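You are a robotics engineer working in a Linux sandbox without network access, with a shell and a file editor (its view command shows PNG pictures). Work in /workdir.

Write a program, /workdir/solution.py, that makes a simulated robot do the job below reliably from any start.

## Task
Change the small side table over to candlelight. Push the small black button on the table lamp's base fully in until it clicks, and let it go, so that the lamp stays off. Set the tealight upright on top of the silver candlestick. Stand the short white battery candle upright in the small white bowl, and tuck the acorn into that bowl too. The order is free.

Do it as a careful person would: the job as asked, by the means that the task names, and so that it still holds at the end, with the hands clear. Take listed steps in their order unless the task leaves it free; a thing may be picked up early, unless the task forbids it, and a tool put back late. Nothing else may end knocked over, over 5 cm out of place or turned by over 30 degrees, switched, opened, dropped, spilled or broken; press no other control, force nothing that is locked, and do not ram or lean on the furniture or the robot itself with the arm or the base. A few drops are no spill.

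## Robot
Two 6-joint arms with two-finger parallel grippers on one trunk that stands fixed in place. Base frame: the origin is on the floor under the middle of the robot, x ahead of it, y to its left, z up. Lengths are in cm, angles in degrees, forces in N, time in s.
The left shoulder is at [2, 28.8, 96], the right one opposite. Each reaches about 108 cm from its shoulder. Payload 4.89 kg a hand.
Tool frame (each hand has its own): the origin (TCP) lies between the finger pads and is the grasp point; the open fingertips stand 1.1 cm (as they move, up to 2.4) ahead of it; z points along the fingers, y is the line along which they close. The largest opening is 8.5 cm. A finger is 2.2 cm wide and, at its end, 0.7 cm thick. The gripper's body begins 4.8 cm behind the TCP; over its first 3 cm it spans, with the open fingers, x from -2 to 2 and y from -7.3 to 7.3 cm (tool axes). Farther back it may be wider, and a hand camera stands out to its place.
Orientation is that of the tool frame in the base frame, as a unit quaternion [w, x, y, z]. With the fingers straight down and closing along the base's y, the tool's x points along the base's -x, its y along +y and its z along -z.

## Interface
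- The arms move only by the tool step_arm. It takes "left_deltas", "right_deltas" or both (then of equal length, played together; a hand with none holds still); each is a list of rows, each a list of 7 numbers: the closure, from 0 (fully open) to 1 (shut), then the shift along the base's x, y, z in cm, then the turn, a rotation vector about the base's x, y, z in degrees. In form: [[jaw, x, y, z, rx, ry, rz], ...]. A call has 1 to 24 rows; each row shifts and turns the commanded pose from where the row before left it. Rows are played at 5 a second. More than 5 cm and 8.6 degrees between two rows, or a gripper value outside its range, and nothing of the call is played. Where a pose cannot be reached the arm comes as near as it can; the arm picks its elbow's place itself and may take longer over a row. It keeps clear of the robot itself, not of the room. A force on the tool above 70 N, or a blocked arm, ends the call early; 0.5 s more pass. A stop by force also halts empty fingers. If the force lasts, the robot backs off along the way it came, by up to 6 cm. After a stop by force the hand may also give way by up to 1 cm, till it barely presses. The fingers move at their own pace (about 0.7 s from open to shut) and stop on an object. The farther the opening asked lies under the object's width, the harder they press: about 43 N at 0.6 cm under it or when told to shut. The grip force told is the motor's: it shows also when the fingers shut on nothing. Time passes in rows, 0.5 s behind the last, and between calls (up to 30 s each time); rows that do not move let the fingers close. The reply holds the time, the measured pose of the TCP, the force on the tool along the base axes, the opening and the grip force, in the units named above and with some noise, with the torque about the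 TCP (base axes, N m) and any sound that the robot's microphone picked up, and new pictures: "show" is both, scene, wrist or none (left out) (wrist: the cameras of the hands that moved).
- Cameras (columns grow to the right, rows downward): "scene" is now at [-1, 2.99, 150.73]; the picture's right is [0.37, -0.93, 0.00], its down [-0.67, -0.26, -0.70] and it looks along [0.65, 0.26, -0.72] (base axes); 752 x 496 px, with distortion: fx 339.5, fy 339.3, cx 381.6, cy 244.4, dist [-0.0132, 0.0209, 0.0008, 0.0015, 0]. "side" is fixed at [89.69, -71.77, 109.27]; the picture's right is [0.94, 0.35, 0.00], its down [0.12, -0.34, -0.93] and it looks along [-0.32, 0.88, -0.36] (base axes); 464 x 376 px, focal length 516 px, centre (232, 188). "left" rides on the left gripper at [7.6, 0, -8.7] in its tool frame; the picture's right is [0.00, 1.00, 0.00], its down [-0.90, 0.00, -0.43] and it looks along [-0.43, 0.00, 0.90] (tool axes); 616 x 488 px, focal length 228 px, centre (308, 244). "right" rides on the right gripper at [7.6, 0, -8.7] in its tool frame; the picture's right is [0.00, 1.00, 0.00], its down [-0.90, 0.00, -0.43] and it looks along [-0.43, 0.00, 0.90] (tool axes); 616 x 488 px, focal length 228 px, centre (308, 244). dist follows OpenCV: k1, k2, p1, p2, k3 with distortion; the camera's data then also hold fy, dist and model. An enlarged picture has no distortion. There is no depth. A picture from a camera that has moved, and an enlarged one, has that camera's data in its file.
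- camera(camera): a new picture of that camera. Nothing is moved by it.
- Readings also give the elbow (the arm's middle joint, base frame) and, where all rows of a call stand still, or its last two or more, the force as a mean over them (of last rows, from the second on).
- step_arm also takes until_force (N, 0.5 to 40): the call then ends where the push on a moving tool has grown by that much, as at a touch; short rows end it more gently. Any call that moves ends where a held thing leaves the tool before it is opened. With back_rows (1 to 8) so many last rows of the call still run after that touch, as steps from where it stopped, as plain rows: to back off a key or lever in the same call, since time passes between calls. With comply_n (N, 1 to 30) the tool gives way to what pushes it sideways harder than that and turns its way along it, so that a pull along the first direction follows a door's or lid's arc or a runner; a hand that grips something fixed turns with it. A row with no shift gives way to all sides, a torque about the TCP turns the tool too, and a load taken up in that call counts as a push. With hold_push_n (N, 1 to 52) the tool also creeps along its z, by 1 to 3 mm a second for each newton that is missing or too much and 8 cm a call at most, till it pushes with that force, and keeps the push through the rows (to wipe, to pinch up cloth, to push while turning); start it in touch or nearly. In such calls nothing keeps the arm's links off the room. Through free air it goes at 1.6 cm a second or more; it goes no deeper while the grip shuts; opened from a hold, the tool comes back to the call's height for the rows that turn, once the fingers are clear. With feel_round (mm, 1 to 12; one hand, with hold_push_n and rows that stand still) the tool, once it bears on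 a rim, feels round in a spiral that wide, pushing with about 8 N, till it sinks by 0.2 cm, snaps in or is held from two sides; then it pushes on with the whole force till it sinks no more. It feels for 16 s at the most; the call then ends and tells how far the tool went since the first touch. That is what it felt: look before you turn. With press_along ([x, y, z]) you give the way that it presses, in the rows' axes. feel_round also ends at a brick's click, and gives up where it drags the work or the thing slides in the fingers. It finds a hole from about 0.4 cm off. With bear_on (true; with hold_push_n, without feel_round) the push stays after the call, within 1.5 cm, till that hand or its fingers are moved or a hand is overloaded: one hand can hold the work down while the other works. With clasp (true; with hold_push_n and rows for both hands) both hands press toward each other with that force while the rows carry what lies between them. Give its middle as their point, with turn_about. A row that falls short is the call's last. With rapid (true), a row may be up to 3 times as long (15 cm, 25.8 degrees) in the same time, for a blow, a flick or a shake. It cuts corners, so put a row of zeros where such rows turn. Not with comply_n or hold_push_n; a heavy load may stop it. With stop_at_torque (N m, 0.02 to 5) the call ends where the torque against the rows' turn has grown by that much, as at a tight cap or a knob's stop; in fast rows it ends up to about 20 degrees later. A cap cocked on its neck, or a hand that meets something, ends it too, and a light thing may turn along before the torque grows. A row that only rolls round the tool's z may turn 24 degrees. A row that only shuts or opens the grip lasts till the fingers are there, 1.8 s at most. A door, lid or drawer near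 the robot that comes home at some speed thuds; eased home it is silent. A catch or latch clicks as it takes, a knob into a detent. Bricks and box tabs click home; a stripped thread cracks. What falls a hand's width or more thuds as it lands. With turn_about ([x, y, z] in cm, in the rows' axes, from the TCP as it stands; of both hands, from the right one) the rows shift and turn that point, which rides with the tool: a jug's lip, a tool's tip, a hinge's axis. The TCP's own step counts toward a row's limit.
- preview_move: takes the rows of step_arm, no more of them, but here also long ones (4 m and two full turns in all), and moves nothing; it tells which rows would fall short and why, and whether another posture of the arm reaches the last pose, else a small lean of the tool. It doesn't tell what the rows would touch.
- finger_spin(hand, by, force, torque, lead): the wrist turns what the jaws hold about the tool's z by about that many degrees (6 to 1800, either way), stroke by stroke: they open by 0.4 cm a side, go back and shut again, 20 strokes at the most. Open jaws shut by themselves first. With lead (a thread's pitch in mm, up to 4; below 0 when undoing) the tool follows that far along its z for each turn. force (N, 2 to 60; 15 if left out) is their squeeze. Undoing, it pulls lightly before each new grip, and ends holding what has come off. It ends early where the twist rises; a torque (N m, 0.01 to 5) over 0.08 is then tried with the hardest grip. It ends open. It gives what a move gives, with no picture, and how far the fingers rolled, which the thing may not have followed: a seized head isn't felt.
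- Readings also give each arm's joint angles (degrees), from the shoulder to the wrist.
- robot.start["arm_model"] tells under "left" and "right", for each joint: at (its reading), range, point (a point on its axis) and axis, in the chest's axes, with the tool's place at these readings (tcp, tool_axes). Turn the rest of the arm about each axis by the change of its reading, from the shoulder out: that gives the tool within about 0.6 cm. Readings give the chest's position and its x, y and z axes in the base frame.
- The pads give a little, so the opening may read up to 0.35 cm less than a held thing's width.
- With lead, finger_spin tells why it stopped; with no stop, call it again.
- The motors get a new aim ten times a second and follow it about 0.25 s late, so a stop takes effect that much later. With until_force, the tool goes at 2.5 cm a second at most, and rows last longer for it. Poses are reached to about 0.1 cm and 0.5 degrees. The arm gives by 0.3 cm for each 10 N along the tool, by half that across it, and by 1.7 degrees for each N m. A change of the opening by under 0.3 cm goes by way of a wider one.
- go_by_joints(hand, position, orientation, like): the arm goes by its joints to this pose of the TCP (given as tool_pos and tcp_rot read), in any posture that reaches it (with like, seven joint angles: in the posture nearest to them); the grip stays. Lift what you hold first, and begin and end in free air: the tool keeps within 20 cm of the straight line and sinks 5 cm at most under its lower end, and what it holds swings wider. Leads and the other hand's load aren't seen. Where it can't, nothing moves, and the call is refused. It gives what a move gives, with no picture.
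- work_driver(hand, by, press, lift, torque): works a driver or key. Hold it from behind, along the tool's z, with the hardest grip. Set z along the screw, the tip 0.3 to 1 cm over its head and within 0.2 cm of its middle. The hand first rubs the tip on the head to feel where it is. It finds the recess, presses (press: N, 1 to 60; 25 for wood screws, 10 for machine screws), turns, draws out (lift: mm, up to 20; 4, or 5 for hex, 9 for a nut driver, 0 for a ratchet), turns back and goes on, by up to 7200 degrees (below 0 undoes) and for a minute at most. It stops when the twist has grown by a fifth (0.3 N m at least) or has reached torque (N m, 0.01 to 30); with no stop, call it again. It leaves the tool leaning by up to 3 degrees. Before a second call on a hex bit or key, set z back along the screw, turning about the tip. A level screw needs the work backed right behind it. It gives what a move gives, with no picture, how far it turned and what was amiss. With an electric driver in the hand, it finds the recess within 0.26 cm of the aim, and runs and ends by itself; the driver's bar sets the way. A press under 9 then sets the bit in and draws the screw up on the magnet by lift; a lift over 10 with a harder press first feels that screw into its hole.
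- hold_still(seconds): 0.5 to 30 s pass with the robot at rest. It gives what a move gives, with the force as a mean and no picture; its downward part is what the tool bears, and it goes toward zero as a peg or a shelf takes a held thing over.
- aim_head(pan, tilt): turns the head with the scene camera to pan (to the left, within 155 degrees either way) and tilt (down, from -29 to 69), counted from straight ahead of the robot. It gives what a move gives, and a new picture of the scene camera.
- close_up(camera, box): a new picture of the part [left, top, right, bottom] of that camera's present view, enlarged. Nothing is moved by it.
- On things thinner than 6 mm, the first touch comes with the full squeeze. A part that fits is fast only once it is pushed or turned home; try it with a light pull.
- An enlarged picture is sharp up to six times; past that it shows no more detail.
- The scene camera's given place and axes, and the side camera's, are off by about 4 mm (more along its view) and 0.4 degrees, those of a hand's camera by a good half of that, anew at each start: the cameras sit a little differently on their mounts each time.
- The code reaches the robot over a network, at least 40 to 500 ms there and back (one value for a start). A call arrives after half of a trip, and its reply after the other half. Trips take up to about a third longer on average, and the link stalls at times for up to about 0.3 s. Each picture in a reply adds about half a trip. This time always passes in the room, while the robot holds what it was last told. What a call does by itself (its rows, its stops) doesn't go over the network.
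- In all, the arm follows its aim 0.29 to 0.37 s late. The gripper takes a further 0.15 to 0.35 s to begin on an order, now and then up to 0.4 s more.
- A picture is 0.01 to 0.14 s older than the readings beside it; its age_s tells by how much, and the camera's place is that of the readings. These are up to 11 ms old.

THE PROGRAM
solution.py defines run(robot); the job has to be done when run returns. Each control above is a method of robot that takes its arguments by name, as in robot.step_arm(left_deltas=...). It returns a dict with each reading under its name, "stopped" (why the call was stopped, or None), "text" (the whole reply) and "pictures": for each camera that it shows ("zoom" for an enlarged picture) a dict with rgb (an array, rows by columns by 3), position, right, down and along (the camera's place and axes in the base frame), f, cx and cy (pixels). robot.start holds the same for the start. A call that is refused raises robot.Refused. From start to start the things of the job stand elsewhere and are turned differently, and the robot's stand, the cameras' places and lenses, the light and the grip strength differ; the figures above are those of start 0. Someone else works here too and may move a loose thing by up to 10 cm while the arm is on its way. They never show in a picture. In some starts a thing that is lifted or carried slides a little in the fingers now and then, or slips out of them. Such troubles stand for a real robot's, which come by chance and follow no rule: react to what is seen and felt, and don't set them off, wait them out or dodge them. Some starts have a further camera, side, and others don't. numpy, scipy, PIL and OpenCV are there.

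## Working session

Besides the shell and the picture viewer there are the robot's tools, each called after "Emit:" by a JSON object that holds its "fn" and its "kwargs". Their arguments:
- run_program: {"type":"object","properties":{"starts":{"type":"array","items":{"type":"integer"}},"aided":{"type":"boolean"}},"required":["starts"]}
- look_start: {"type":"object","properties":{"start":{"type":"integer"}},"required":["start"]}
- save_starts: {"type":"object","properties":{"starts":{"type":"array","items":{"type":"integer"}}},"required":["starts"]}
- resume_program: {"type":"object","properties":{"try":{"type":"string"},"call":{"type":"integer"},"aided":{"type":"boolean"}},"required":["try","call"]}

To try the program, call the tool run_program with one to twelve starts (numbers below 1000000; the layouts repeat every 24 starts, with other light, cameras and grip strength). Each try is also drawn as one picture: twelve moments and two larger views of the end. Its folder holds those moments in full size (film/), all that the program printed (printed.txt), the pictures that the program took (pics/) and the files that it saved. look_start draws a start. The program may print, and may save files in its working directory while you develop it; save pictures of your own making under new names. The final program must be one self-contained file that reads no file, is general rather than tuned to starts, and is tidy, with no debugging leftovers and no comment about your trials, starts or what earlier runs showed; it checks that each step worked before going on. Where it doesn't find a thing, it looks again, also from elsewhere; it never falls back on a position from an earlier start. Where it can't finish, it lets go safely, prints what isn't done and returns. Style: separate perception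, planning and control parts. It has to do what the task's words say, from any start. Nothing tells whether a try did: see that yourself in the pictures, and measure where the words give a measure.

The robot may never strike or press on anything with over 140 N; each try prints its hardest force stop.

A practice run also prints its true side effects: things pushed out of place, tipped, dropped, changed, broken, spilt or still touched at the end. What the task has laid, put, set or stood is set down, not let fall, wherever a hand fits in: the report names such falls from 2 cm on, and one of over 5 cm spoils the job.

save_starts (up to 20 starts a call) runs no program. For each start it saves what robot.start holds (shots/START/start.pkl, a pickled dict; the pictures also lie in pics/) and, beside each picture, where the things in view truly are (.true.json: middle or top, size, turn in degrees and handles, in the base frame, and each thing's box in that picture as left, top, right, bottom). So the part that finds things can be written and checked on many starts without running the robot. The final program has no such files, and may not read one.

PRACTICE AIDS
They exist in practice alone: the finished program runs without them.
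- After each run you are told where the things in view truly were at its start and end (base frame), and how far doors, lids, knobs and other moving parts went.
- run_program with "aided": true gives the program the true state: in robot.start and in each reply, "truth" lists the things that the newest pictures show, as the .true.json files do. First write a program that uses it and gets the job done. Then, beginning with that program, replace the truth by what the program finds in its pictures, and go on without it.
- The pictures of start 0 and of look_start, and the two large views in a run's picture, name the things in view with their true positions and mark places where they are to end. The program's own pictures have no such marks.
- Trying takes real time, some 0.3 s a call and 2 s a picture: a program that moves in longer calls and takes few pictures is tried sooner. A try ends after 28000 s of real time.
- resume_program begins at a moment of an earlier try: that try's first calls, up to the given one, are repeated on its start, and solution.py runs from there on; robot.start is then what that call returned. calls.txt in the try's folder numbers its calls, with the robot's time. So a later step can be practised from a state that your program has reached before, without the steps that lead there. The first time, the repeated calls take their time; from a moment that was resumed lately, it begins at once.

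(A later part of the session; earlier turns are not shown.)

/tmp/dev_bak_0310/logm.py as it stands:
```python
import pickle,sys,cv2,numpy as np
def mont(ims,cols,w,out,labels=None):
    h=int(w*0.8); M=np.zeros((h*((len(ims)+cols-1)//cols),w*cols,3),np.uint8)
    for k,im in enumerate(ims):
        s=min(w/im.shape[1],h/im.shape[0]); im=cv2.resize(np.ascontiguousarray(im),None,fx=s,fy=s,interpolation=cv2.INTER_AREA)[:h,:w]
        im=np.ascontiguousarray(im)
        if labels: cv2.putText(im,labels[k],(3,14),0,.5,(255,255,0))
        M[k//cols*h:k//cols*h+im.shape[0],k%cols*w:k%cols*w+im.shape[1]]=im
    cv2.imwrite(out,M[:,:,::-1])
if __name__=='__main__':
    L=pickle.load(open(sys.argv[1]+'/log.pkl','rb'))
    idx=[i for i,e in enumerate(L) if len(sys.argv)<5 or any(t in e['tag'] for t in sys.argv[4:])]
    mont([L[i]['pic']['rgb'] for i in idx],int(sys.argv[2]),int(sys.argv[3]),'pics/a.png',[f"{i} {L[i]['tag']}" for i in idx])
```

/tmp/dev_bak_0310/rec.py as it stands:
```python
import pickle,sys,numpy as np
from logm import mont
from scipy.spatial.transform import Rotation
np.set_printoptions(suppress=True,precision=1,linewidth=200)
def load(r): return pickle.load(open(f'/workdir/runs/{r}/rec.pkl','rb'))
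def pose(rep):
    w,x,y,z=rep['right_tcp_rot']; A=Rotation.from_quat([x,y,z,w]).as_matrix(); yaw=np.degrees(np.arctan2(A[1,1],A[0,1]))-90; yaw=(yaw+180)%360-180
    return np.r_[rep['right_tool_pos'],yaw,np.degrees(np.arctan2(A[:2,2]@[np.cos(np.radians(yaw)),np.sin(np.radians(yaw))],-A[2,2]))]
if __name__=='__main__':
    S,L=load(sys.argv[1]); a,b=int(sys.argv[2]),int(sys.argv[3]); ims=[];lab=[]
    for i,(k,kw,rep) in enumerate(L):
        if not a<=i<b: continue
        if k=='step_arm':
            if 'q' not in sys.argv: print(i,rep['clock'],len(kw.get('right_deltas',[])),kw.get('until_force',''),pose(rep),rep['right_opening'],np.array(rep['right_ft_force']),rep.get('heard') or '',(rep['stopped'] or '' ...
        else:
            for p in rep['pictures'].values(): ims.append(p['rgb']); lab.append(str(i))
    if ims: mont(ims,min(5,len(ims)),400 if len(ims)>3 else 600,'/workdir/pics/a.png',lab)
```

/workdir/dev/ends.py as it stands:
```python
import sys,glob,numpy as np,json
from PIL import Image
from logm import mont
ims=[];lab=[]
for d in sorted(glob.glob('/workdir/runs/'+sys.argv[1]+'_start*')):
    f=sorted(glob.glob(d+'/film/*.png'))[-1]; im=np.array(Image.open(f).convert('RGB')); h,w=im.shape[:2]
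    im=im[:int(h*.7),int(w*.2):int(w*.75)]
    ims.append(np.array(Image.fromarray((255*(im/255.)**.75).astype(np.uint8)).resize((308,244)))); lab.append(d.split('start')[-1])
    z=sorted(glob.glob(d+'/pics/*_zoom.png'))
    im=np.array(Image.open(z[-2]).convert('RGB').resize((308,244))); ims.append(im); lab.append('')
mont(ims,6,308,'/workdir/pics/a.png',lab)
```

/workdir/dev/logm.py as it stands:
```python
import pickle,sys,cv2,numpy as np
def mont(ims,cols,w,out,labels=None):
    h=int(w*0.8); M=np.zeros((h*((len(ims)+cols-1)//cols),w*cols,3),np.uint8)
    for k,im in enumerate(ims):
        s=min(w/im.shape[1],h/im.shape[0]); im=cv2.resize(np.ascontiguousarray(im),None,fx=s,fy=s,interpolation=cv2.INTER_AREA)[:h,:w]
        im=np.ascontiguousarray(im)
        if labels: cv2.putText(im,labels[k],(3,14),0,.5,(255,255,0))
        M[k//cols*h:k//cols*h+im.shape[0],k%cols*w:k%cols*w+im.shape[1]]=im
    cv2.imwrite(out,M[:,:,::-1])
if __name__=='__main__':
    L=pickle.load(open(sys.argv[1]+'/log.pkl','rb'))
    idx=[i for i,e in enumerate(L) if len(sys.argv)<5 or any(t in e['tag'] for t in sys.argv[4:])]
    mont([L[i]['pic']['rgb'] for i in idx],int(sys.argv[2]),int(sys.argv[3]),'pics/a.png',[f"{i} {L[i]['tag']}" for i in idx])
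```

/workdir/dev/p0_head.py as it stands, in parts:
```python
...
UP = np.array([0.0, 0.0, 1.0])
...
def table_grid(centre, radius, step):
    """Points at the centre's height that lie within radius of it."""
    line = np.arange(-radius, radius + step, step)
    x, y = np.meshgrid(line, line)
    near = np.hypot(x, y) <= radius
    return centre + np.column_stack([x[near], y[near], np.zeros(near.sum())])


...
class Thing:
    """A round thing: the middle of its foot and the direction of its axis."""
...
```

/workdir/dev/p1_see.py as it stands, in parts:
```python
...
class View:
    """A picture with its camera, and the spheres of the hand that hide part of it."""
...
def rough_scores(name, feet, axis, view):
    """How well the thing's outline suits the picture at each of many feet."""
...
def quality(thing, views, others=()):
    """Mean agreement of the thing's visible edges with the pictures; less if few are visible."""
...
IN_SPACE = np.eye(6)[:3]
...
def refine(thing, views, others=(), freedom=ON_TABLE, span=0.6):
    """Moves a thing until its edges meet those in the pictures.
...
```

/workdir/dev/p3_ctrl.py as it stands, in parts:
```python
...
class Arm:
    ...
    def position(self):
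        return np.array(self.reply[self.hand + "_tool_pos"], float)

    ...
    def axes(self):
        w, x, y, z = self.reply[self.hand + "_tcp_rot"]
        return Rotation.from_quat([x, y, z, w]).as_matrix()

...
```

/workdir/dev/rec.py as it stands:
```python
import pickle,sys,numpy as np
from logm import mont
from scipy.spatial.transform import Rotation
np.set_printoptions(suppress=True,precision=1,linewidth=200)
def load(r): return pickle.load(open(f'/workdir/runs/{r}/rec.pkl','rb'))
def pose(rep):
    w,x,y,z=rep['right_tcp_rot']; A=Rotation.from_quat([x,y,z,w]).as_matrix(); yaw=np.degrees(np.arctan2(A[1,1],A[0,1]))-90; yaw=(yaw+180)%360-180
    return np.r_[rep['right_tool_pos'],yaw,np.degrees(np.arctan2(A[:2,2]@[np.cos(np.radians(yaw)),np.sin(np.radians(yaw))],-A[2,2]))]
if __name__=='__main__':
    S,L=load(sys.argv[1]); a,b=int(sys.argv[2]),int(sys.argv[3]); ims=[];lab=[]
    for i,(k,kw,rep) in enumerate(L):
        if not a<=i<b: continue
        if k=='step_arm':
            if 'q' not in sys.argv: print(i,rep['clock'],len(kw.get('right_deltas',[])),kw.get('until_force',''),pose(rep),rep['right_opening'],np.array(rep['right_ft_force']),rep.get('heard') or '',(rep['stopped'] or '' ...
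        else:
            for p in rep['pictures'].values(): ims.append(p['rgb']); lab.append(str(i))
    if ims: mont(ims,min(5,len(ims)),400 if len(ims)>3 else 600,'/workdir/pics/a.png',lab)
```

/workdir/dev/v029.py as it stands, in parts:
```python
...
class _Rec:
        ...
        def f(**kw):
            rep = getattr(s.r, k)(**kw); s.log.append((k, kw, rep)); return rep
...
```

Emit:
{"fn": "run_program", "kwargs": {"starts": [90,91,93,94,96,97,99,100,240018,480001,720021,960004]}}

```text
start 90: the program ran to its end; ended at 206 s after 87 calls; force stops 0; side effects: none; picture: runs/032_start90/film.png
truly, at the start (base frame, cm): table lamp switch middle [76.9, 19.4, 64.3], slid to -0.0 (shut 0.0, open 0.3); tealight middle [75.4, -3.1, 61.8], turned 38.0 degrees; candlestick middle [64.0, 10.5, 68.0], turned 0.0 degrees; short battery candle middle [84.0, -5.0, 65.9], turned 0.0 degrees; acorn bowl top [65.0, -2.0, 61.4], turned 0.0 degrees; acorn middle [82.0, 3.0, 62.5], turned 0.0 degrees; small bowl middle [65.0, -2.0, 63.5], turned 0.0 degrees; table lamp middle [74.1, 24.0, 94.3], turned 0.0 degrees
truly, at the end (base frame, cm): table lamp switch middle [76.9, 19.4, 64.3], slid to -0.0 (shut 0.0, open 0.3); tealight middle [63.8, 10.3, 75.8], turned -42.0 degrees; candlestick middle [64.0, 10.5, 68.0], turned 0.0 degrees; short battery candle middle [64.5, -1.7, 66.3], turned 0.0 degrees; acorn bowl top [65.0, -2.0, 61.4], turned 0.0 degrees; acorn middle [67.4, -4.3, 63.9], turned 14.0 degrees; small bowl middle [65.0, -2.0, 63.5], turned 0.0 degrees; table lamp middle [74.1, 24.0, 94.3], turned 0.0 degrees
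truly, parts that move: table lamp switch slides from 0 (shut) to 3 (open) mm: -0 at the start, -0 to 2.8 on the way, -0 at the end
The job is done.

start 91: the program ran to its end; ended at 202 s after 85 calls; force stops 0; side effects: none; picture: runs/032_start91/film.png
truly, at the start (base frame, cm): table lamp switch middle [76.9, 19.4, 64.3], slid to -0.0 (shut 0.0, open 0.3); tealight middle [75.0, -6.4, 61.8], turned -30.0 degrees; candlestick middle [64.0, 10.5, 68.0], turned 0.0 degrees; short battery candle middle [84.0, -5.0, 65.9], turned 0.0 degrees; acorn bowl top [65.0, -2.0, 61.4], turned 0.0 degrees; acorn middle [82.0, 3.0, 62.5], turned 0.0 degrees; small bowl middle [65.0, -2.0, 63.5], turned 0.0 degrees; table lamp middle [74.1, 24.0, 94.3], turned 0.0 degrees
truly, at the end (base frame, cm): table lamp switch middle [76.9, 19.4, 64.3], slid to -0.0 (shut 0.0, open 0.3); tealight middle [64.1, 10.4, 75.8], turned -80.0 degrees; candlestick middle [64.0, 10.5, 68.0], turned 0.0 degrees; short battery candle middle [64.5, -1.5, 66.3], turned 3.0 degrees; acorn bowl top [65.0, -2.0, 61.4], turned 0.0 degrees; acorn middle [67.3, -4.5, 63.9], turned 6.0 degrees; small bowl middle [65.0, -2.0, 63.5], turned 0.0 degrees; table lamp middle [74.1, 24.0, 94.3], turned 0.0 degrees
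truly, parts that move: table lamp switch slides from 0 (shut) to 3 (open) mm: -0 at the start, -0 to 2.8 on the way, -0 at the end
The job is done.

start 93: the program ran to its end; ended at 187 s after 88 calls; force stops 0; side effects: none; picture: runs/032_start93/film.png
truly, at the start (base frame, cm): table lamp switch middle [76.9, 19.4, 64.3], slid to -0.0 (shut 0.0, open 0.3); tealight middle [75.7, -2.4, 61.8], turned 86.0 degrees; candlestick middle [64.0, 10.5, 68.0], turned 0.0 degrees; short battery candle middle [82.7, -6.4, 65.9], turned -98.0 degrees; acorn bowl top [65.0, -2.0, 61.4], turned 0.0 degrees; acorn middle [82.0, 3.0, 62.5], turned 0.0 degrees; small bowl middle [65.0, -2.0, 63.5], turned 0.0 degrees; table lamp middle [74.1, 24.0, 94.3], turned 0.0 degrees
truly, at the end (base frame, cm): table lamp switch middle [76.9, 19.4, 64.3], slid to -0.0 (shut 0.0, open 0.3); tealight middle [64.1, 10.4, 75.8], turned 16.0 degrees; candlestick middle [64.0, 10.5, 68.0], turned 0.0 degrees; short battery candle middle [64.4, -1.7, 66.3], turned -98.0 degrees; acorn bowl top [65.0, -2.0, 61.4], turned 0.0 degrees; acorn middle [67.5, -4.2, 63.9], turned 12.0 degrees; small bowl middle [65.0, -2.0, 63.5], turned 0.0 degrees; table lamp middle [74.1, 24.0, 94.3], turned 0.0 degrees
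truly, parts that move: table lamp switch slides from 0 (shut) to 3 (open) mm: -0 at the start, -0 to 2.8 on the way, -0 at the end
The job is done.

start 94: the program ran to its end; ended at 186 s after 86 calls; force stops 0; side effects: none; picture: runs/032_start94/film.png
truly, at the start (base frame, cm): table lamp switch middle [76.9, 19.4, 64.3], slid to -0.0 (shut 0.0, open 0.3); tealight middle [76.0, -1.0, 61.8], turned 44.0 degrees; candlestick middle [64.0, 10.5, 68.0], turned 0.0 degrees; short battery candle middle [84.0, -5.0, 65.9], turned 0.0 degrees; acorn bowl top [65.0, -2.0, 61.4], turned 0.0 degrees; acorn middle [82.0, 3.0, 62.5], turned 0.0 degrees; small bowl middle [65.0, -2.0, 63.5], turned 0.0 degrees; table lamp middle [74.1, 24.0, 94.3], turned 0.0 degrees
truly, at the end (base frame, cm): table lamp switch middle [76.9, 19.4, 64.3], slid to -0.0 (shut 0.0, open 0.3); tealight middle [64.0, 10.5, 75.8], turned -26.0 degrees; candlestick middle [64.0, 10.5, 68.0], turned 0.0 degrees; short battery candle middle [64.3, -1.5, 66.3], turned 1.0 degrees; acorn middle [67.3, -4.2, 63.8], turned 16.0 degrees; small bowl middle [64.9, -1.9, 63.5], turned 0.0 degrees; table lamp middle [74.1, 24.0, 94.3], turned 0.0 degrees
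truly, parts that move: table lamp switch slides from 0 (shut) to 3 (open) mm: -0 at the start, -0 to 2.8 on the way, -0 at the end
The job is done.

start 96: the program ran to its end; ended at 179 s after 85 calls; force stops 0; side effects: none; picture: runs/032_start96/film.png
truly, at the start (base frame, cm): table lamp switch middle [76.9, 19.4, 64.3], slid to -0.0 (shut 0.0, open 0.3); tealight middle [76.8, -6.7, 61.8], turned 154.0 degrees; candlestick middle [64.0, 10.5, 68.0], turned 0.0 degrees; short battery candle middle [84.0, -5.0, 65.9], turned 0.0 degrees; acorn bowl top [65.0, -2.0, 61.4], turned 0.0 degrees; acorn middle [76.0, -0.8, 62.5], turned 89.0 degrees; small bowl middle [65.0, -2.0, 63.5], turned 0.0 degrees; table lamp middle [74.1, 24.0, 94.3], turned 0.0 degrees
truly, at the end (base frame, cm): table lamp switch middle [76.9, 19.4, 64.3], slid to -0.0 (shut 0.0, open 0.3); tealight middle [63.9, 10.4, 75.8], turned 124.0 degrees; candlestick middle [64.0, 10.5, 68.0], turned 0.0 degrees; short battery candle middle [64.5, -1.9, 66.3], turned -1.0 degrees; acorn middle [67.4, -4.6, 63.9], turned 90.0 degrees; small bowl middle [65.0, -2.1, 63.5], turned -1.0 degrees; table lamp middle [74.1, 24.0, 94.3], turned 0.0 degrees
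truly, parts that move: table lamp switch slides from 0 (shut) to 3 (open) mm: -0 at the start, -0 to 2.8 on the way, -0 at the end
The job is done.

start 97: the program ran to its end; ended at 207 s after 89 calls; force stops 0; side effects: none; picture: runs/032_start97/film.png
truly, at the start (base frame, cm): table lamp switch middle [76.9, 19.4, 64.3], slid to -0.0 (shut 0.0, open 0.3); tealight middle [76.2, -2.9, 61.8], turned 105.0 degrees; candlestick middle [64.0, 10.5, 68.0], turned 0.0 degrees; short battery candle middle [84.0, -5.0, 65.9], turned 0.0 degrees; acorn bowl top [65.0, -2.0, 61.4], turned 0.0 degrees; acorn middle [82.0, 3.0, 62.5], turned 0.0 degrees; small bowl middle [65.0, -2.0, 63.5], turned 0.0 degrees; table lamp middle [74.1, 24.0, 94.3], turned 0.0 degrees
truly, at the end (base frame, cm): table lamp switch middle [76.9, 19.4, 64.3], slid to -0.0 (shut 0.0, open 0.3); tealight middle [63.9, 10.6, 75.8], turned 44.0 degrees; candlestick middle [64.0, 10.5, 68.0], turned 0.0 degrees; short battery candle middle [64.5, -1.5, 66.3], turned 0.0 degrees; acorn bowl top [65.0, -1.9, 61.4], turned 0.0 degrees; acorn middle [67.1, -4.6, 63.8], turned 3.0 degrees; small bowl middle [65.0, -1.9, 63.5], turned 0.0 degrees; table lamp middle [74.1, 24.0, 94.3], turned 0.0 degrees
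truly, parts that move: table lamp switch slides from 0 (shut) to 3 (open) mm: -0 at the start, -0 to 2.8 on the way, -0 at the end
The job is done.

start 99: the program ran to its end; ended at 181 s after 84 calls; force stops 0; side effects: none; picture: runs/032_start99/film.png
truly, at the start (base frame, cm): table lamp switch middle [76.9, 19.4, 64.3], slid to -0.0 (shut 0.0, open 0.3); tealight middle [76.1, -4.8, 61.8], turned 149.0 degrees; candlestick middle [64.0, 10.5, 68.0], turned 0.0 degrees; short battery candle middle [84.0, -5.9, 65.9], turned 159.0 degrees; acorn bowl top [65.0, -2.0, 61.4], turned 0.0 degrees; acorn middle [82.0, 3.0, 62.5], turned 0.0 degrees; small bowl middle [65.0, -2.0, 63.5], turned 0.0 degrees; table lamp middle [74.1, 24.0, 94.3], turned 0.0 degrees
truly, at the end (base frame, cm): table lamp switch middle [76.9, 19.4, 64.3], slid to -0.0 (shut 0.0, open 0.3); tealight middle [64.1, 10.5, 75.8], turned 99.0 degrees; candlestick middle [64.0, 10.5, 68.0], turned 0.0 degrees; short battery candle middle [64.5, -1.8, 66.3], turned 159.0 degrees; acorn bowl top [65.0, -2.0, 61.4], turned 1.0 degrees; acorn middle [67.8, -4.2, 64.0], turned 11.0 degrees; small bowl middle [65.0, -2.0, 63.5], turned 1.0 degrees; table lamp middle [74.1, 24.0, 94.3], turned 0.0 degrees
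truly, parts that move: table lamp switch slides from 0 (shut) to 3 (open) mm: -0 at the start, -0 to 2.8 on the way, -0 at the end
The job is done.

start 100: the program ran to its end; ended at 226 s after 91 calls; force stops 0; side effects: none; picture: runs/032_start100/film.png
truly, at the start (base frame, cm): table lamp switch middle [76.9, 19.4, 64.3], slid to -0.0 (shut 0.0, open 0.3); tealight middle [75.5, -1.6, 61.8], turned -142.0 degrees; candlestick middle [64.0, 10.5, 68.0], turned 0.0 degrees; short battery candle middle [84.0, -5.0, 65.9], turned 0.0 degrees; acorn bowl top [65.0, -2.0, 61.4], turned 0.0 degrees; acorn middle [82.0, 3.0, 62.5], turned 0.0 degrees; small bowl middle [65.0, -2.0, 63.5], turned 0.0 degrees; table lamp middle [74.1, 24.0, 94.3], turned 0.0 degrees
truly, at the end (base frame, cm): table lamp switch middle [76.9, 19.4, 64.3], slid to -0.0 (shut 0.0, open 0.3); tealight middle [64.0, 10.5, 75.8], turned 138.0 degrees; candlestick middle [64.0, 10.5, 68.0], turned 0.0 degrees; short battery candle middle [64.5, -1.6, 66.3], turned 0.0 degrees; acorn bowl top [65.0, -2.0, 61.4], turned 0.0 degrees; acorn middle [67.1, -4.6, 63.8], turned 4.0 degrees; small bowl middle [65.0, -2.0, 63.5], turned 0.0 degrees; table lamp middle [74.1, 24.0, 94.3], turned 0.0 degrees
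truly, parts that move: table lamp switch slides from 0 (shut) to 3 (open) mm: -0 at the start, -0 to 2.8 on the way, -0 at the end
The job is done.

start 240018: the program ran to its end; ended at 218 s after 84 calls; force stops 0; side effects: none; picture: runs/032_start240018/film.png
truly, at the start (base frame, cm): table lamp switch middle [76.9, 19.4, 64.3], slid to -0.0 (shut 0.0, open 0.3); tealight middle [75.4, -3.1, 61.8], turned 38.0 degrees; candlestick middle [64.0, 10.5, 68.0], turned 0.0 degrees; short battery candle middle [84.0, -5.0, 65.9], turned 0.0 degrees; acorn bowl top [65.0, -2.0, 61.4], turned 0.0 degrees; acorn middle [82.0, 3.0, 62.5], turned 0.0 degrees; small bowl middle [65.0, -2.0, 63.5], turned 0.0 degrees; table lamp middle [74.1, 24.0, 94.3], turned 0.0 degrees
truly, at the end (base frame, cm): table lamp switch middle [76.9, 19.4, 64.3], slid to -0.0 (shut 0.0, open 0.3); tealight middle [63.9, 10.5, 75.8], turned -42.0 degrees; candlestick middle [64.0, 10.5, 68.0], turned 0.0 degrees; short battery candle middle [64.4, -1.8, 66.3], turned 1.0 degrees; acorn middle [67.6, -4.3, 64.0], turned 13.0 degrees; small bowl middle [65.0, -2.0, 63.5], turned 0.0 degrees; table lamp middle [74.1, 24.0, 94.3], turned 0.0 degrees
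truly, parts that move: table lamp switch slides from 0 (shut) to 3 (open) mm: -0 at the start, -0 to 2.8 on the way, -0 at the end
The job is done.

start 480001: the program ran to its end; ended at 230 s after 86 calls; force stops 0; side effects: none; picture: runs/032_start480001/film.png
truly, at the start (base frame, cm): table lamp switch middle [76.9, 19.4, 64.3], slid to -0.0 (shut 0.0, open 0.3); tealight middle [76.2, -2.9, 61.8], turned 105.0 degrees; candlestick middle [64.0, 10.5, 68.0], turned 0.0 degrees; short battery candle middle [84.0, -5.0, 65.9], turned 0.0 degrees; acorn bowl top [65.0, -2.0, 61.4], turned 0.0 degrees; acorn middle [82.0, 3.0, 62.5], turned 0.0 degrees; small bowl middle [65.0, -2.0, 63.5], turned 0.0 degrees; table lamp middle [74.1, 24.0, 94.3], turned 0.0 degrees
truly, at the end (base frame, cm): table lamp switch middle [76.9, 19.4, 64.3], slid to -0.0 (shut 0.0, open 0.3); tealight middle [64.3, 10.5, 75.8], turned 42.0 degrees; candlestick middle [64.0, 10.5, 68.0], turned 0.0 degrees; short battery candle middle [64.6, -1.6, 66.3], turned 4.0 degrees; acorn bowl top [65.0, -2.0, 61.4], turned 0.0 degrees; acorn middle [67.2, -4.7, 63.9], turned 1.0 degrees; small bowl middle [65.0, -2.0, 63.5], turned 0.0 degrees; table lamp middle [74.1, 24.0, 94.3], turned 0.0 degrees
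truly, parts that move: table lamp switch slides from 0 (shut) to 3 (open) mm: -0 at the start, -0 to 2.8 on the way, -0 at the end
The job is done.

start 720021: the program ran to its end; ended at 214 s after 83 calls; force stops 0; side effects: none; picture: runs/032_start720021/film.png
truly, at the start (base frame, cm): table lamp switch middle [76.9, 19.4, 64.3], slid to -0.0 (shut 0.0, open 0.3); tealight middle [75.7, -2.4, 61.8], turned 86.0 degrees; candlestick middle [64.0, 10.5, 68.0], turned 0.0 degrees; short battery candle middle [82.7, -6.4, 65.9], turned -98.0 degrees; acorn bowl top [65.0, -2.0, 61.4], turned 0.0 degrees; acorn middle [82.0, 3.0, 62.5], turned 0.0 degrees; small bowl middle [65.0, -2.0, 63.5], turned 0.0 degrees; table lamp middle [74.1, 24.0, 94.3], turned 0.0 degrees
truly, at the end (base frame, cm): table lamp switch middle [76.9, 19.4, 64.3], slid to -0.0 (shut 0.0, open 0.3); tealight middle [64.0, 10.3, 75.8], turned 17.0 degrees; candlestick middle [64.0, 10.5, 68.0], turned 0.0 degrees; short battery candle middle [64.3, -1.6, 66.3], turned -99.0 degrees; acorn bowl top [65.0, -2.0, 61.4], turned 0.0 degrees; acorn middle [67.5, -4.2, 63.8], turned 12.0 degrees; small bowl middle [65.0, -2.0, 63.5], turned 0.0 degrees; table lamp middle [74.1, 24.0, 94.3], turned 0.0 degrees
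truly, parts that move: table lamp switch slides from 0 (shut) to 3 (open) mm: -0 at the start, -0 to 2.8 on the way, -0 at the end
The job is done.

start 960004: the program ran to its end; ended at 193 s after 87 calls; force stops 0; side effects: none; picture: runs/032_start960004/film.png
truly, at the start (base frame, cm): table lamp switch middle [76.9, 19.4, 64.3], slid to -0.0 (shut 0.0, open 0.3); tealight middle [75.5, -1.6, 61.8], turned -142.0 degrees; candlestick middle [64.0, 10.5, 68.0], turned 0.0 degrees; short battery candle middle [84.0, -5.0, 65.9], turned 0.0 degrees; acorn bowl top [65.0, -2.0, 61.4], turned 0.0 degrees; acorn middle [82.0, 3.0, 62.5], turned 0.0 degrees; small bowl middle [65.0, -2.0, 63.5], turned 0.0 degrees; table lamp middle [74.1, 24.0, 94.3], turned 0.0 degrees
truly, at the end (base frame, cm): table lamp switch middle [76.9, 19.4, 64.3], slid to -0.0 (shut 0.0, open 0.3); tealight middle [63.8, 10.5, 75.8], turned 128.0 degrees; candlestick middle [64.0, 10.5, 68.0], turned 0.0 degrees; short battery candle middle [64.4, -1.5, 66.3], turned -1.0 degrees; acorn bowl top [65.0, -1.9, 61.4], turned 0.0 degrees; acorn middle [67.1, -4.5, 63.8], turned 1.0 degrees; small bowl middle [65.0, -1.9, 63.5], turned 0.0 degrees; table lamp middle [74.1, 24.0, 94.3], turned 0.0 degrees
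truly, parts that move: table lamp switch slides from 0 (shut) to 3 (open) mm: -0 at the start, -0 to 2.8 on the way, -0 at the end
The job is done.
```

```bash
cd /workdir/dev; python3 rec.py 029_start77 75 200 | tail -9; python3 ends.py 031; cp ../pics/a.png ../pics/e31.png; python3 ends.py 032; cp ../pics/a.png ../pics/e32.png
```

```text
75 239.3 8 5 [77.2 18.3 68.7 95.  45.2] 0.01 [-0.8  0.5 -0.5]  
76 240.5 1  [77.2 18.3 68.9 94.9 44.7] 0.01 [ 0.2 -0.5  0.6]  
77 241.7 1  [77.  18.3 68.9 94.9 44.7] 0.01 [ 0.7  0.1 -0.1]  
78 243.3 3 5 [77.  18.4 68.1 94.9 45.2] 0.01 [ 0.4  0.  -0.2]  
79 248.6 23 8 [77.  18.3 67.  95.  45.7] 0.01 [1.6 2.5 6.1] click 
80 251.7 10  [77.3 13.5 73.5 95.3 44.5] 0.01 [-0.5  0.3  0.9]  
82 256.4 16  [ 68.1 -22.8  89.7  -0.2   0.1] 0.01 [ 0.6  0.6 -0.1]  
```

View /workdir/pics/e31.png

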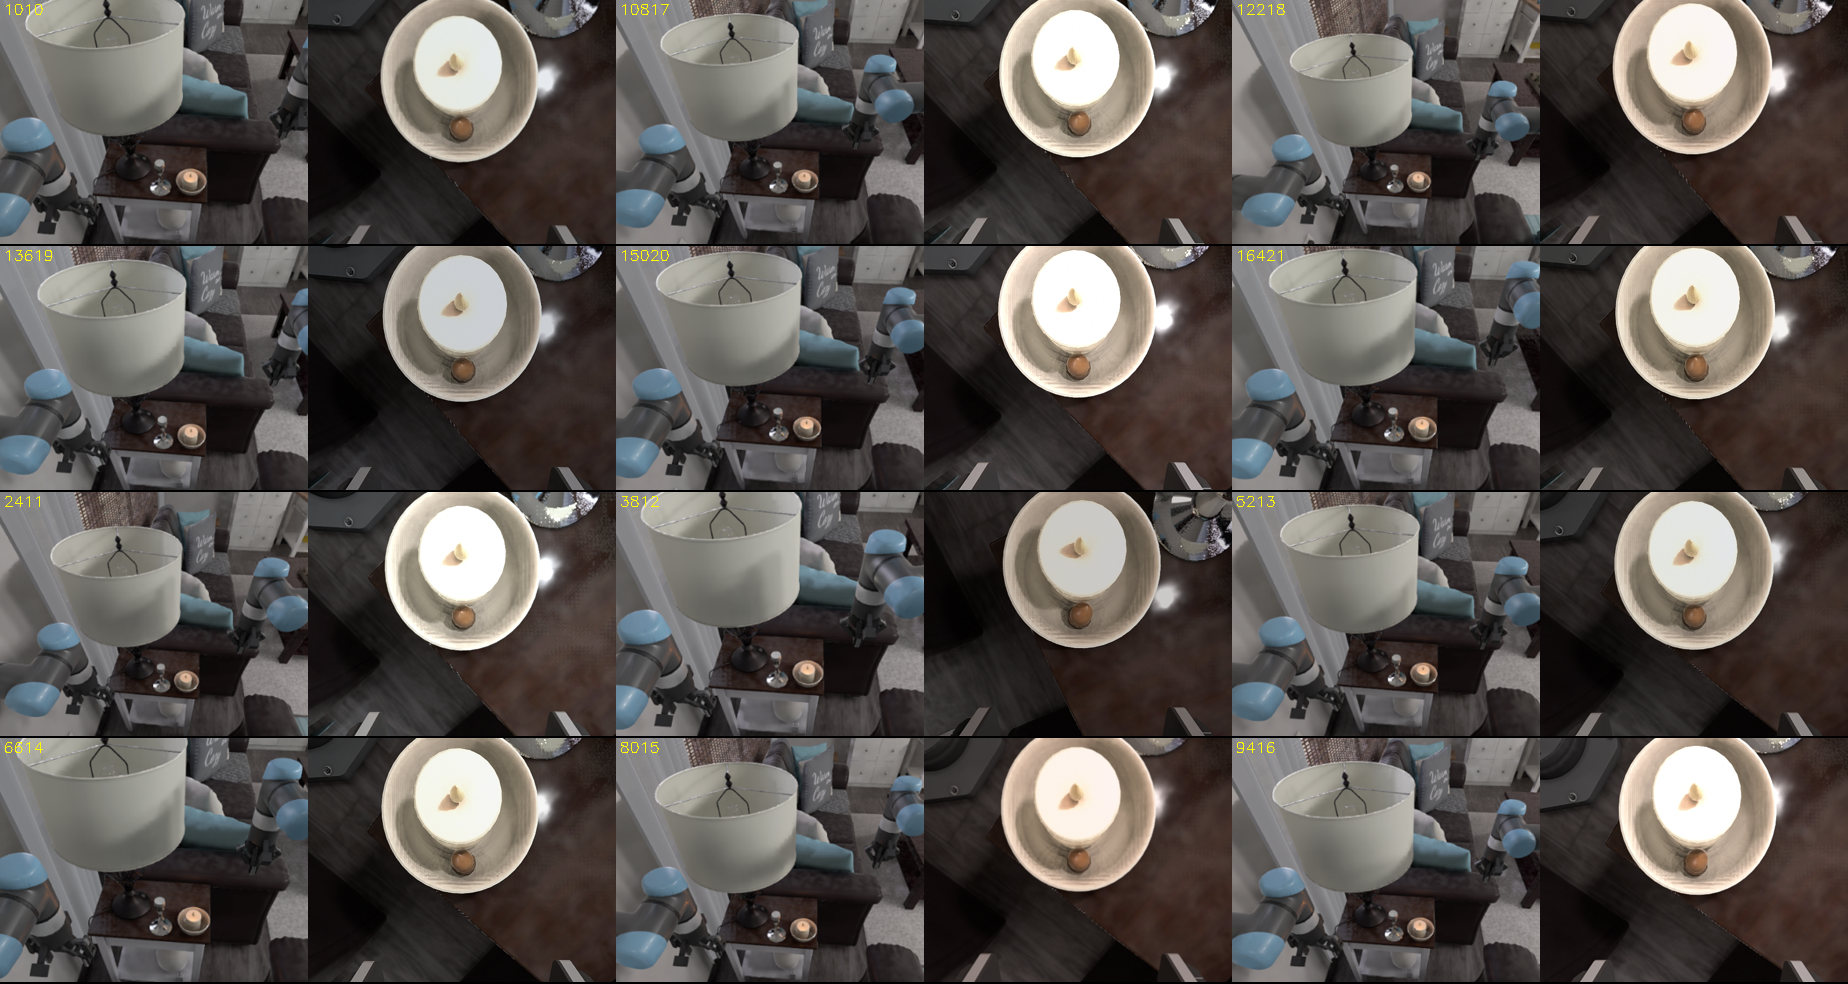

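View /workdir/pics/e32.png

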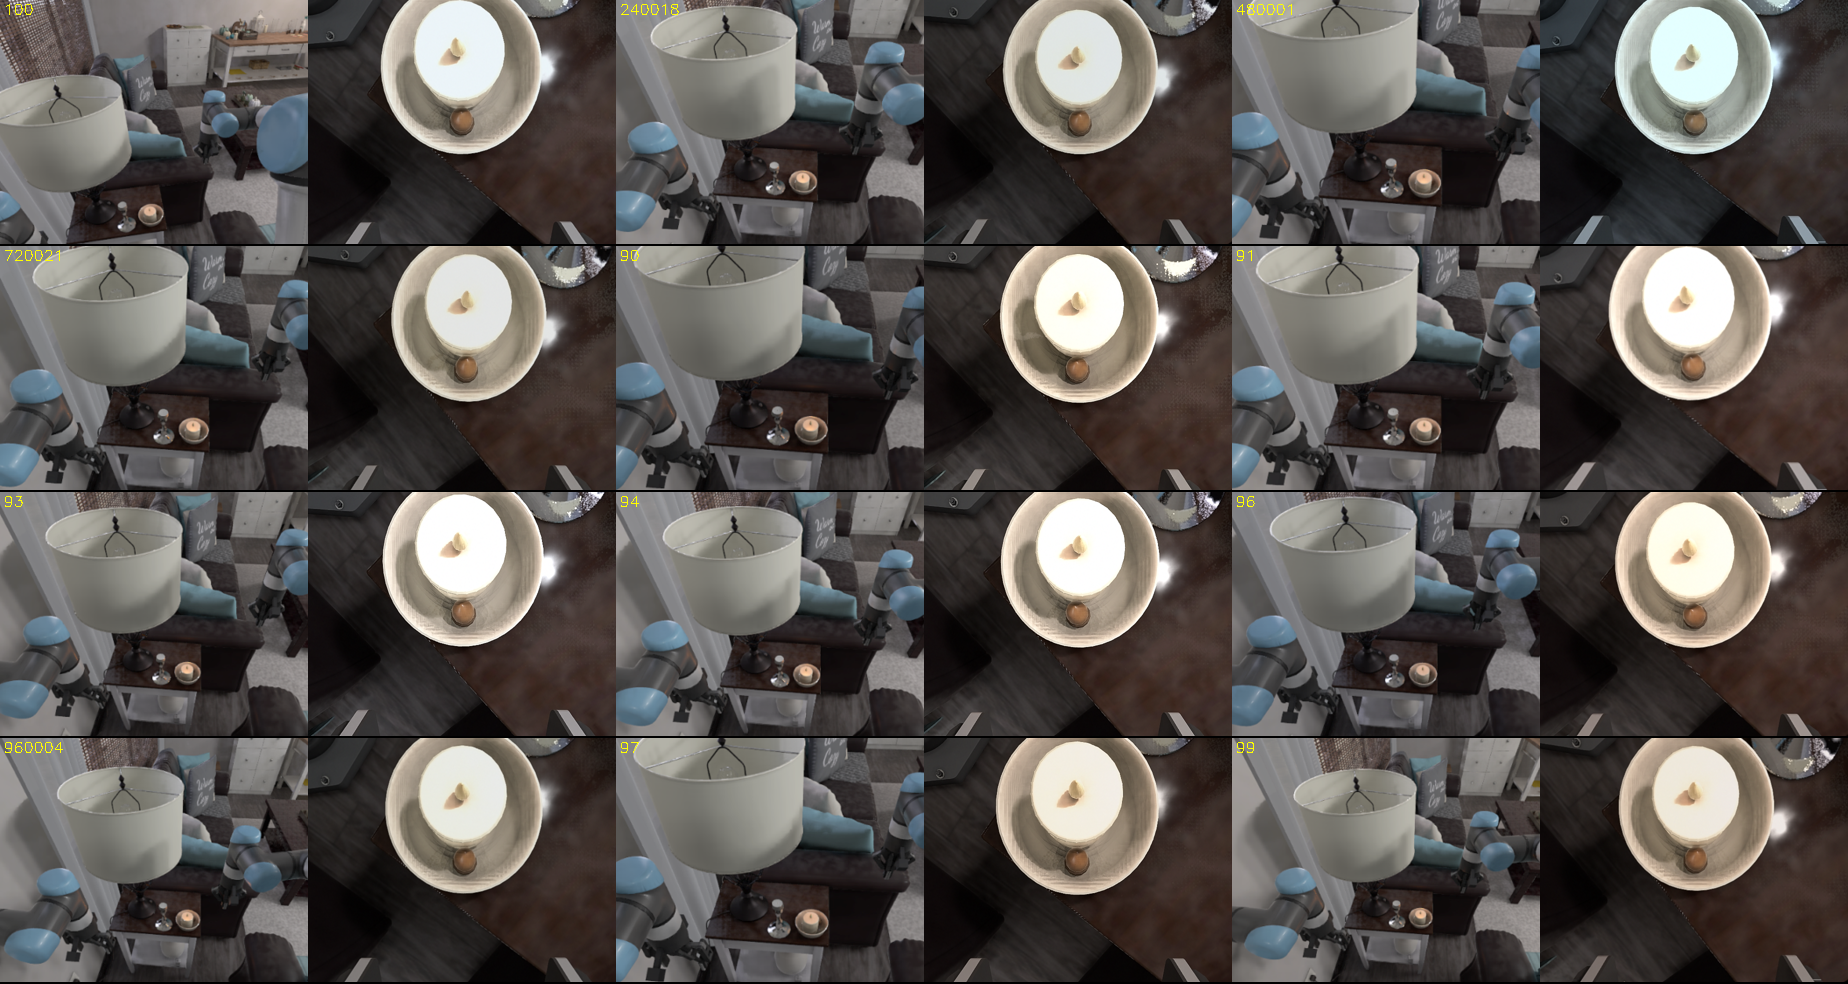

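```bash
cd /workdir; cmp solution.py runs/032_start90/solution.py && cmp solution.py runs/030_start78/solution.py && echo same; grep -n -E 'open\(|pickle|truth|\.json|imwrite|\.save|sleep|TODO|debug' solution.py; grep -n 'print(' solution.py; for d in runs/03[012]_start*; do cat $d/printed.txt; done | sort | uniq -c
```

```text
same
1484:                print(f"Trouble with the {name}: {trouble}")
1519:                print(f"Trouble with the lamp: {trouble}")
1559:            print(f"Stopped: {trouble!r}")
1561:    print("Not done: " + "; ".join(undone) if undone else "The job is done.")
     36 The job is done.
```

```bash
cd /workdir/dev; head -8 ../runs/032_start100/calls.txt; ls ../runs/032_start100/pics | head -24; grep -c aim_head ../runs/03[012]_start*/calls.txt ../runs/02[469]_start*/calls.txt | grep -v ':1$'; python3 - <<'EOF'
import glob,numpy as np
from PIL import Image
from logm import mont
fs=[f for f in sorted(glob.glob('/workdir/runs/032_start100/pics/*.png')) if 'scene' in f or 'zoom' in f][:5]
print(fs)
mont([np.array(Image.open(f).convert('RGB').resize((752,496))) for f in fs],3,620,'/workdir/pics/a.png',[f[-14:] for f in fs])
EOF
```

```text
1 1.9 s step_arm
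2 3.3 s aim_head
3 6.0 s close_up
4 11.8 s aim_head
5 14.4 s close_up
6 22.0 s step_arm
7 22.4 s close_up
8 24.6 s step_arm
000_left.json
000_left.png
000_right.json
000_right.png
000_scene.json
000_scene.png
000_side.json
000_side.png
002_scene.json
002_scene.png
003_zoom.json
003_zoom.png
004_scene.json
004_scene.png
005_zoom.json
005_zoom.png
008_zoom.json
008_zoom.png
010_zoom.json
010_zoom.png
013_zoom.json
013_zoom.png
016_zoom.json
016_zoom.png
../runs/032_start100/calls.txt:2
['/workdir/runs/032_start100/pics/000_scene.png', '/workdir/runs/032_start100/pics/002_scene.png', '/workdir/runs/032_start100/pics/003_zoom.png', '/workdir/runs/032_start100/pics/004_scene.png', '/workdir/runs/032_start100/pics/005_zoom.png']
```

View /workdir/pics/a.png

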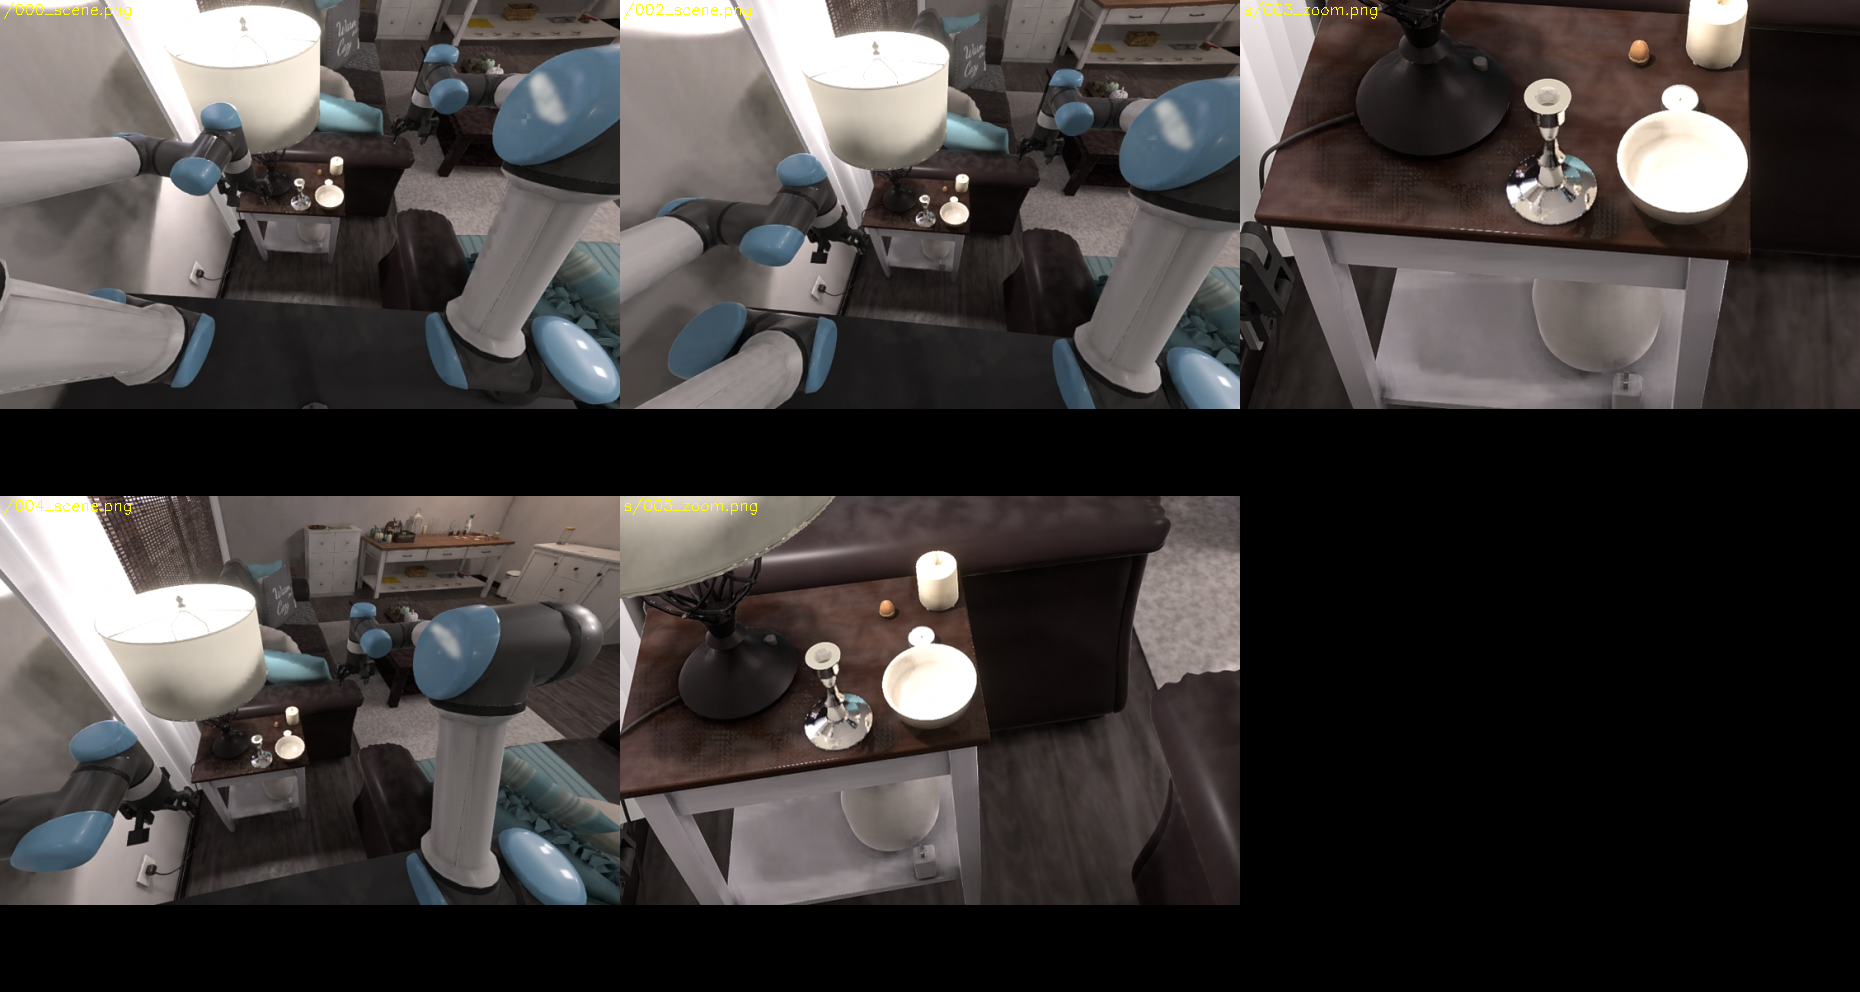

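```bash
cd /workdir/dev; cat ../runs/032_start100/pics/002_scene.json | head -c 900; echo; cat > ft.py <<'EOF'
import os; os.environ['OMP_NUM_THREADS']='1'; os.environ['OPENBLAS_NUM_THREADS']='1'
from lib import *
import json
from PIL import Image
from multiprocessing import Pool
cv2.setNumThreads(1)
def pic(f):
    p=json.load(open(f[:-4]+'.json')); p['rgb']=np.array(Image.open(f).convert('RGB')); return p
def cands(f):
    view=View(pic(f)); along=view.axes[2]
    centres=[view.position+along*(l-view.position[2])/along[2] for l in range(42,86,6)]
    starts=[]
    for c in centres:
        feet=table_grid(c,45.,1.); sc=rough_scores('bowl',feet,UP,view)
        for _ in range(8):
            b=np.argmax(sc); starts.append((sc[b],Thing('bowl',feet[b]))); sc[np.linalg.norm(feet-feet[b],axis=1)<3.5*.7]=-np.inf
    starts.sort(key=lambda s:-s[0])
    return view,[(s,r,quality(r,[view])) for s,t in starts[:8] for r in [refine(t,[view],(),IN_SPACE,.91)]]
def one(f):
    v,c=cands(f); c.sort(key=lambda c:-c[2]); return f.split('/')[3]+' '+' '.join(f'{r.foot.round(0)}{q:.2f}' for s,r,q in c[:4])
if __name__=='__main__':
    v,c=cands('/workdir/runs/032_start100/pics/002_scene.png')
    for s,r,q in c: print(round(s,2),r.foot,round(q,2))
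EOF
python3 ft.py
```

```text
{"position": [-0.84, 0.67, 150.12], "right": [0.0857, -0.9963, 0.0], "down": [-0.7625, -0.0656, -0.6437], "along": [0.6413, 0.0552, -0.7653], "f": 299.8, "cx": 381.6, "cy": 244.4, "fy": 299.6, "dist": [-0.0132, 0.0209, 0.0008, 0.0015, 0], "model": "radial", "age_s": 0.042}
0.86 [63.16 -2.26 62.19] 0.86
0.86 [63.12 -2.25 62.25] 0.86
0.84 [63.13 -2.25 62.23] 0.86
0.65 [84.29 13.09 27.5 ] 0.89
0.61 [77.67 -3.79 39.26] 0.63
0.6 [63.06 -2.24 62.33] 0.86
0.6 [71.02 -3.42 51.15] 0.55
0.6 [68.98 12.49 47.84] 0.65
```

```bash
cd /workdir/dev; nproc; cat > ft2.py <<'EOF'
from ft import *
def one2(f):
    v,c=cands(f); good=[q for s,r,q in c if abs(r.foot[2]-61)<5 and abs(r.foot[1]+2)<2]; bad=[(q,r.foot[2]) for s,r,q in c if not(abs(r.foot[2]-61)<5 and abs(r.foot[1]+2)<2)]
    zs=[r.foot[2] for s,r,q in c if abs(r.foot[2]-61)<5 and abs(r.foot[1]+2)<2]
    return f.split('/')[3],max(good,default=0),max(bad,default=(0,0)),np.median(zs)
if __name__=='__main__':
    fs=sorted(glob.glob('/workdir/runs/03[012]_*/pics/002_scene.png')+glob.glob('/workdir/runs/02[469]_*/pics/002_scene.png'))
    with Pool(os.cpu_count()) as p: R=p.map(one2,fs)
    R.sort(key=lambda r:r[1]-r[2][0])
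    for r in R[:12]: print(r[0],round(r[1],2),np.round(r[2],2),round(r[3],1))
    print(len(R),'min good',np.sort([r[1] for r in R])[:8].round(2),'z',min(r[3] for r in R),max(r[3] for r in R))
EOF
timeout 560 python3 ft2.py
```

```text
2
032_start100 0.86 [ 0.89 27.5 ] 62.2
026_start55 0.9 [ 0.87 28.18] 62.8
029_start76 0.87 [ 0.84 29.1 ] 63.9
030_start82 0.98 [ 0.92 55.78] 62.3
032_start99 0.93 [ 0.87 33.22] 63.9
030_start80 0.93 [ 0.87 25.65] 64.3
029_start69 0.88 [ 0.82 36.53] 64.5
024_start47 0.93 [ 0.85 27.05] 64.1
030_start87 0.98 [ 0.9  57.56] 61.4
029_start70 0.9 [ 0.81 54.95] 61.9
032_start960004 0.87 [ 0.76 55.83] 61.6
032_start97 0.94 [ 0.82 67.18] 61.3
70 min good [0.86 0.87 0.87 0.87 0.87 0.88 0.88 0.88] z 60.56156382964882 64.52853994767109
```

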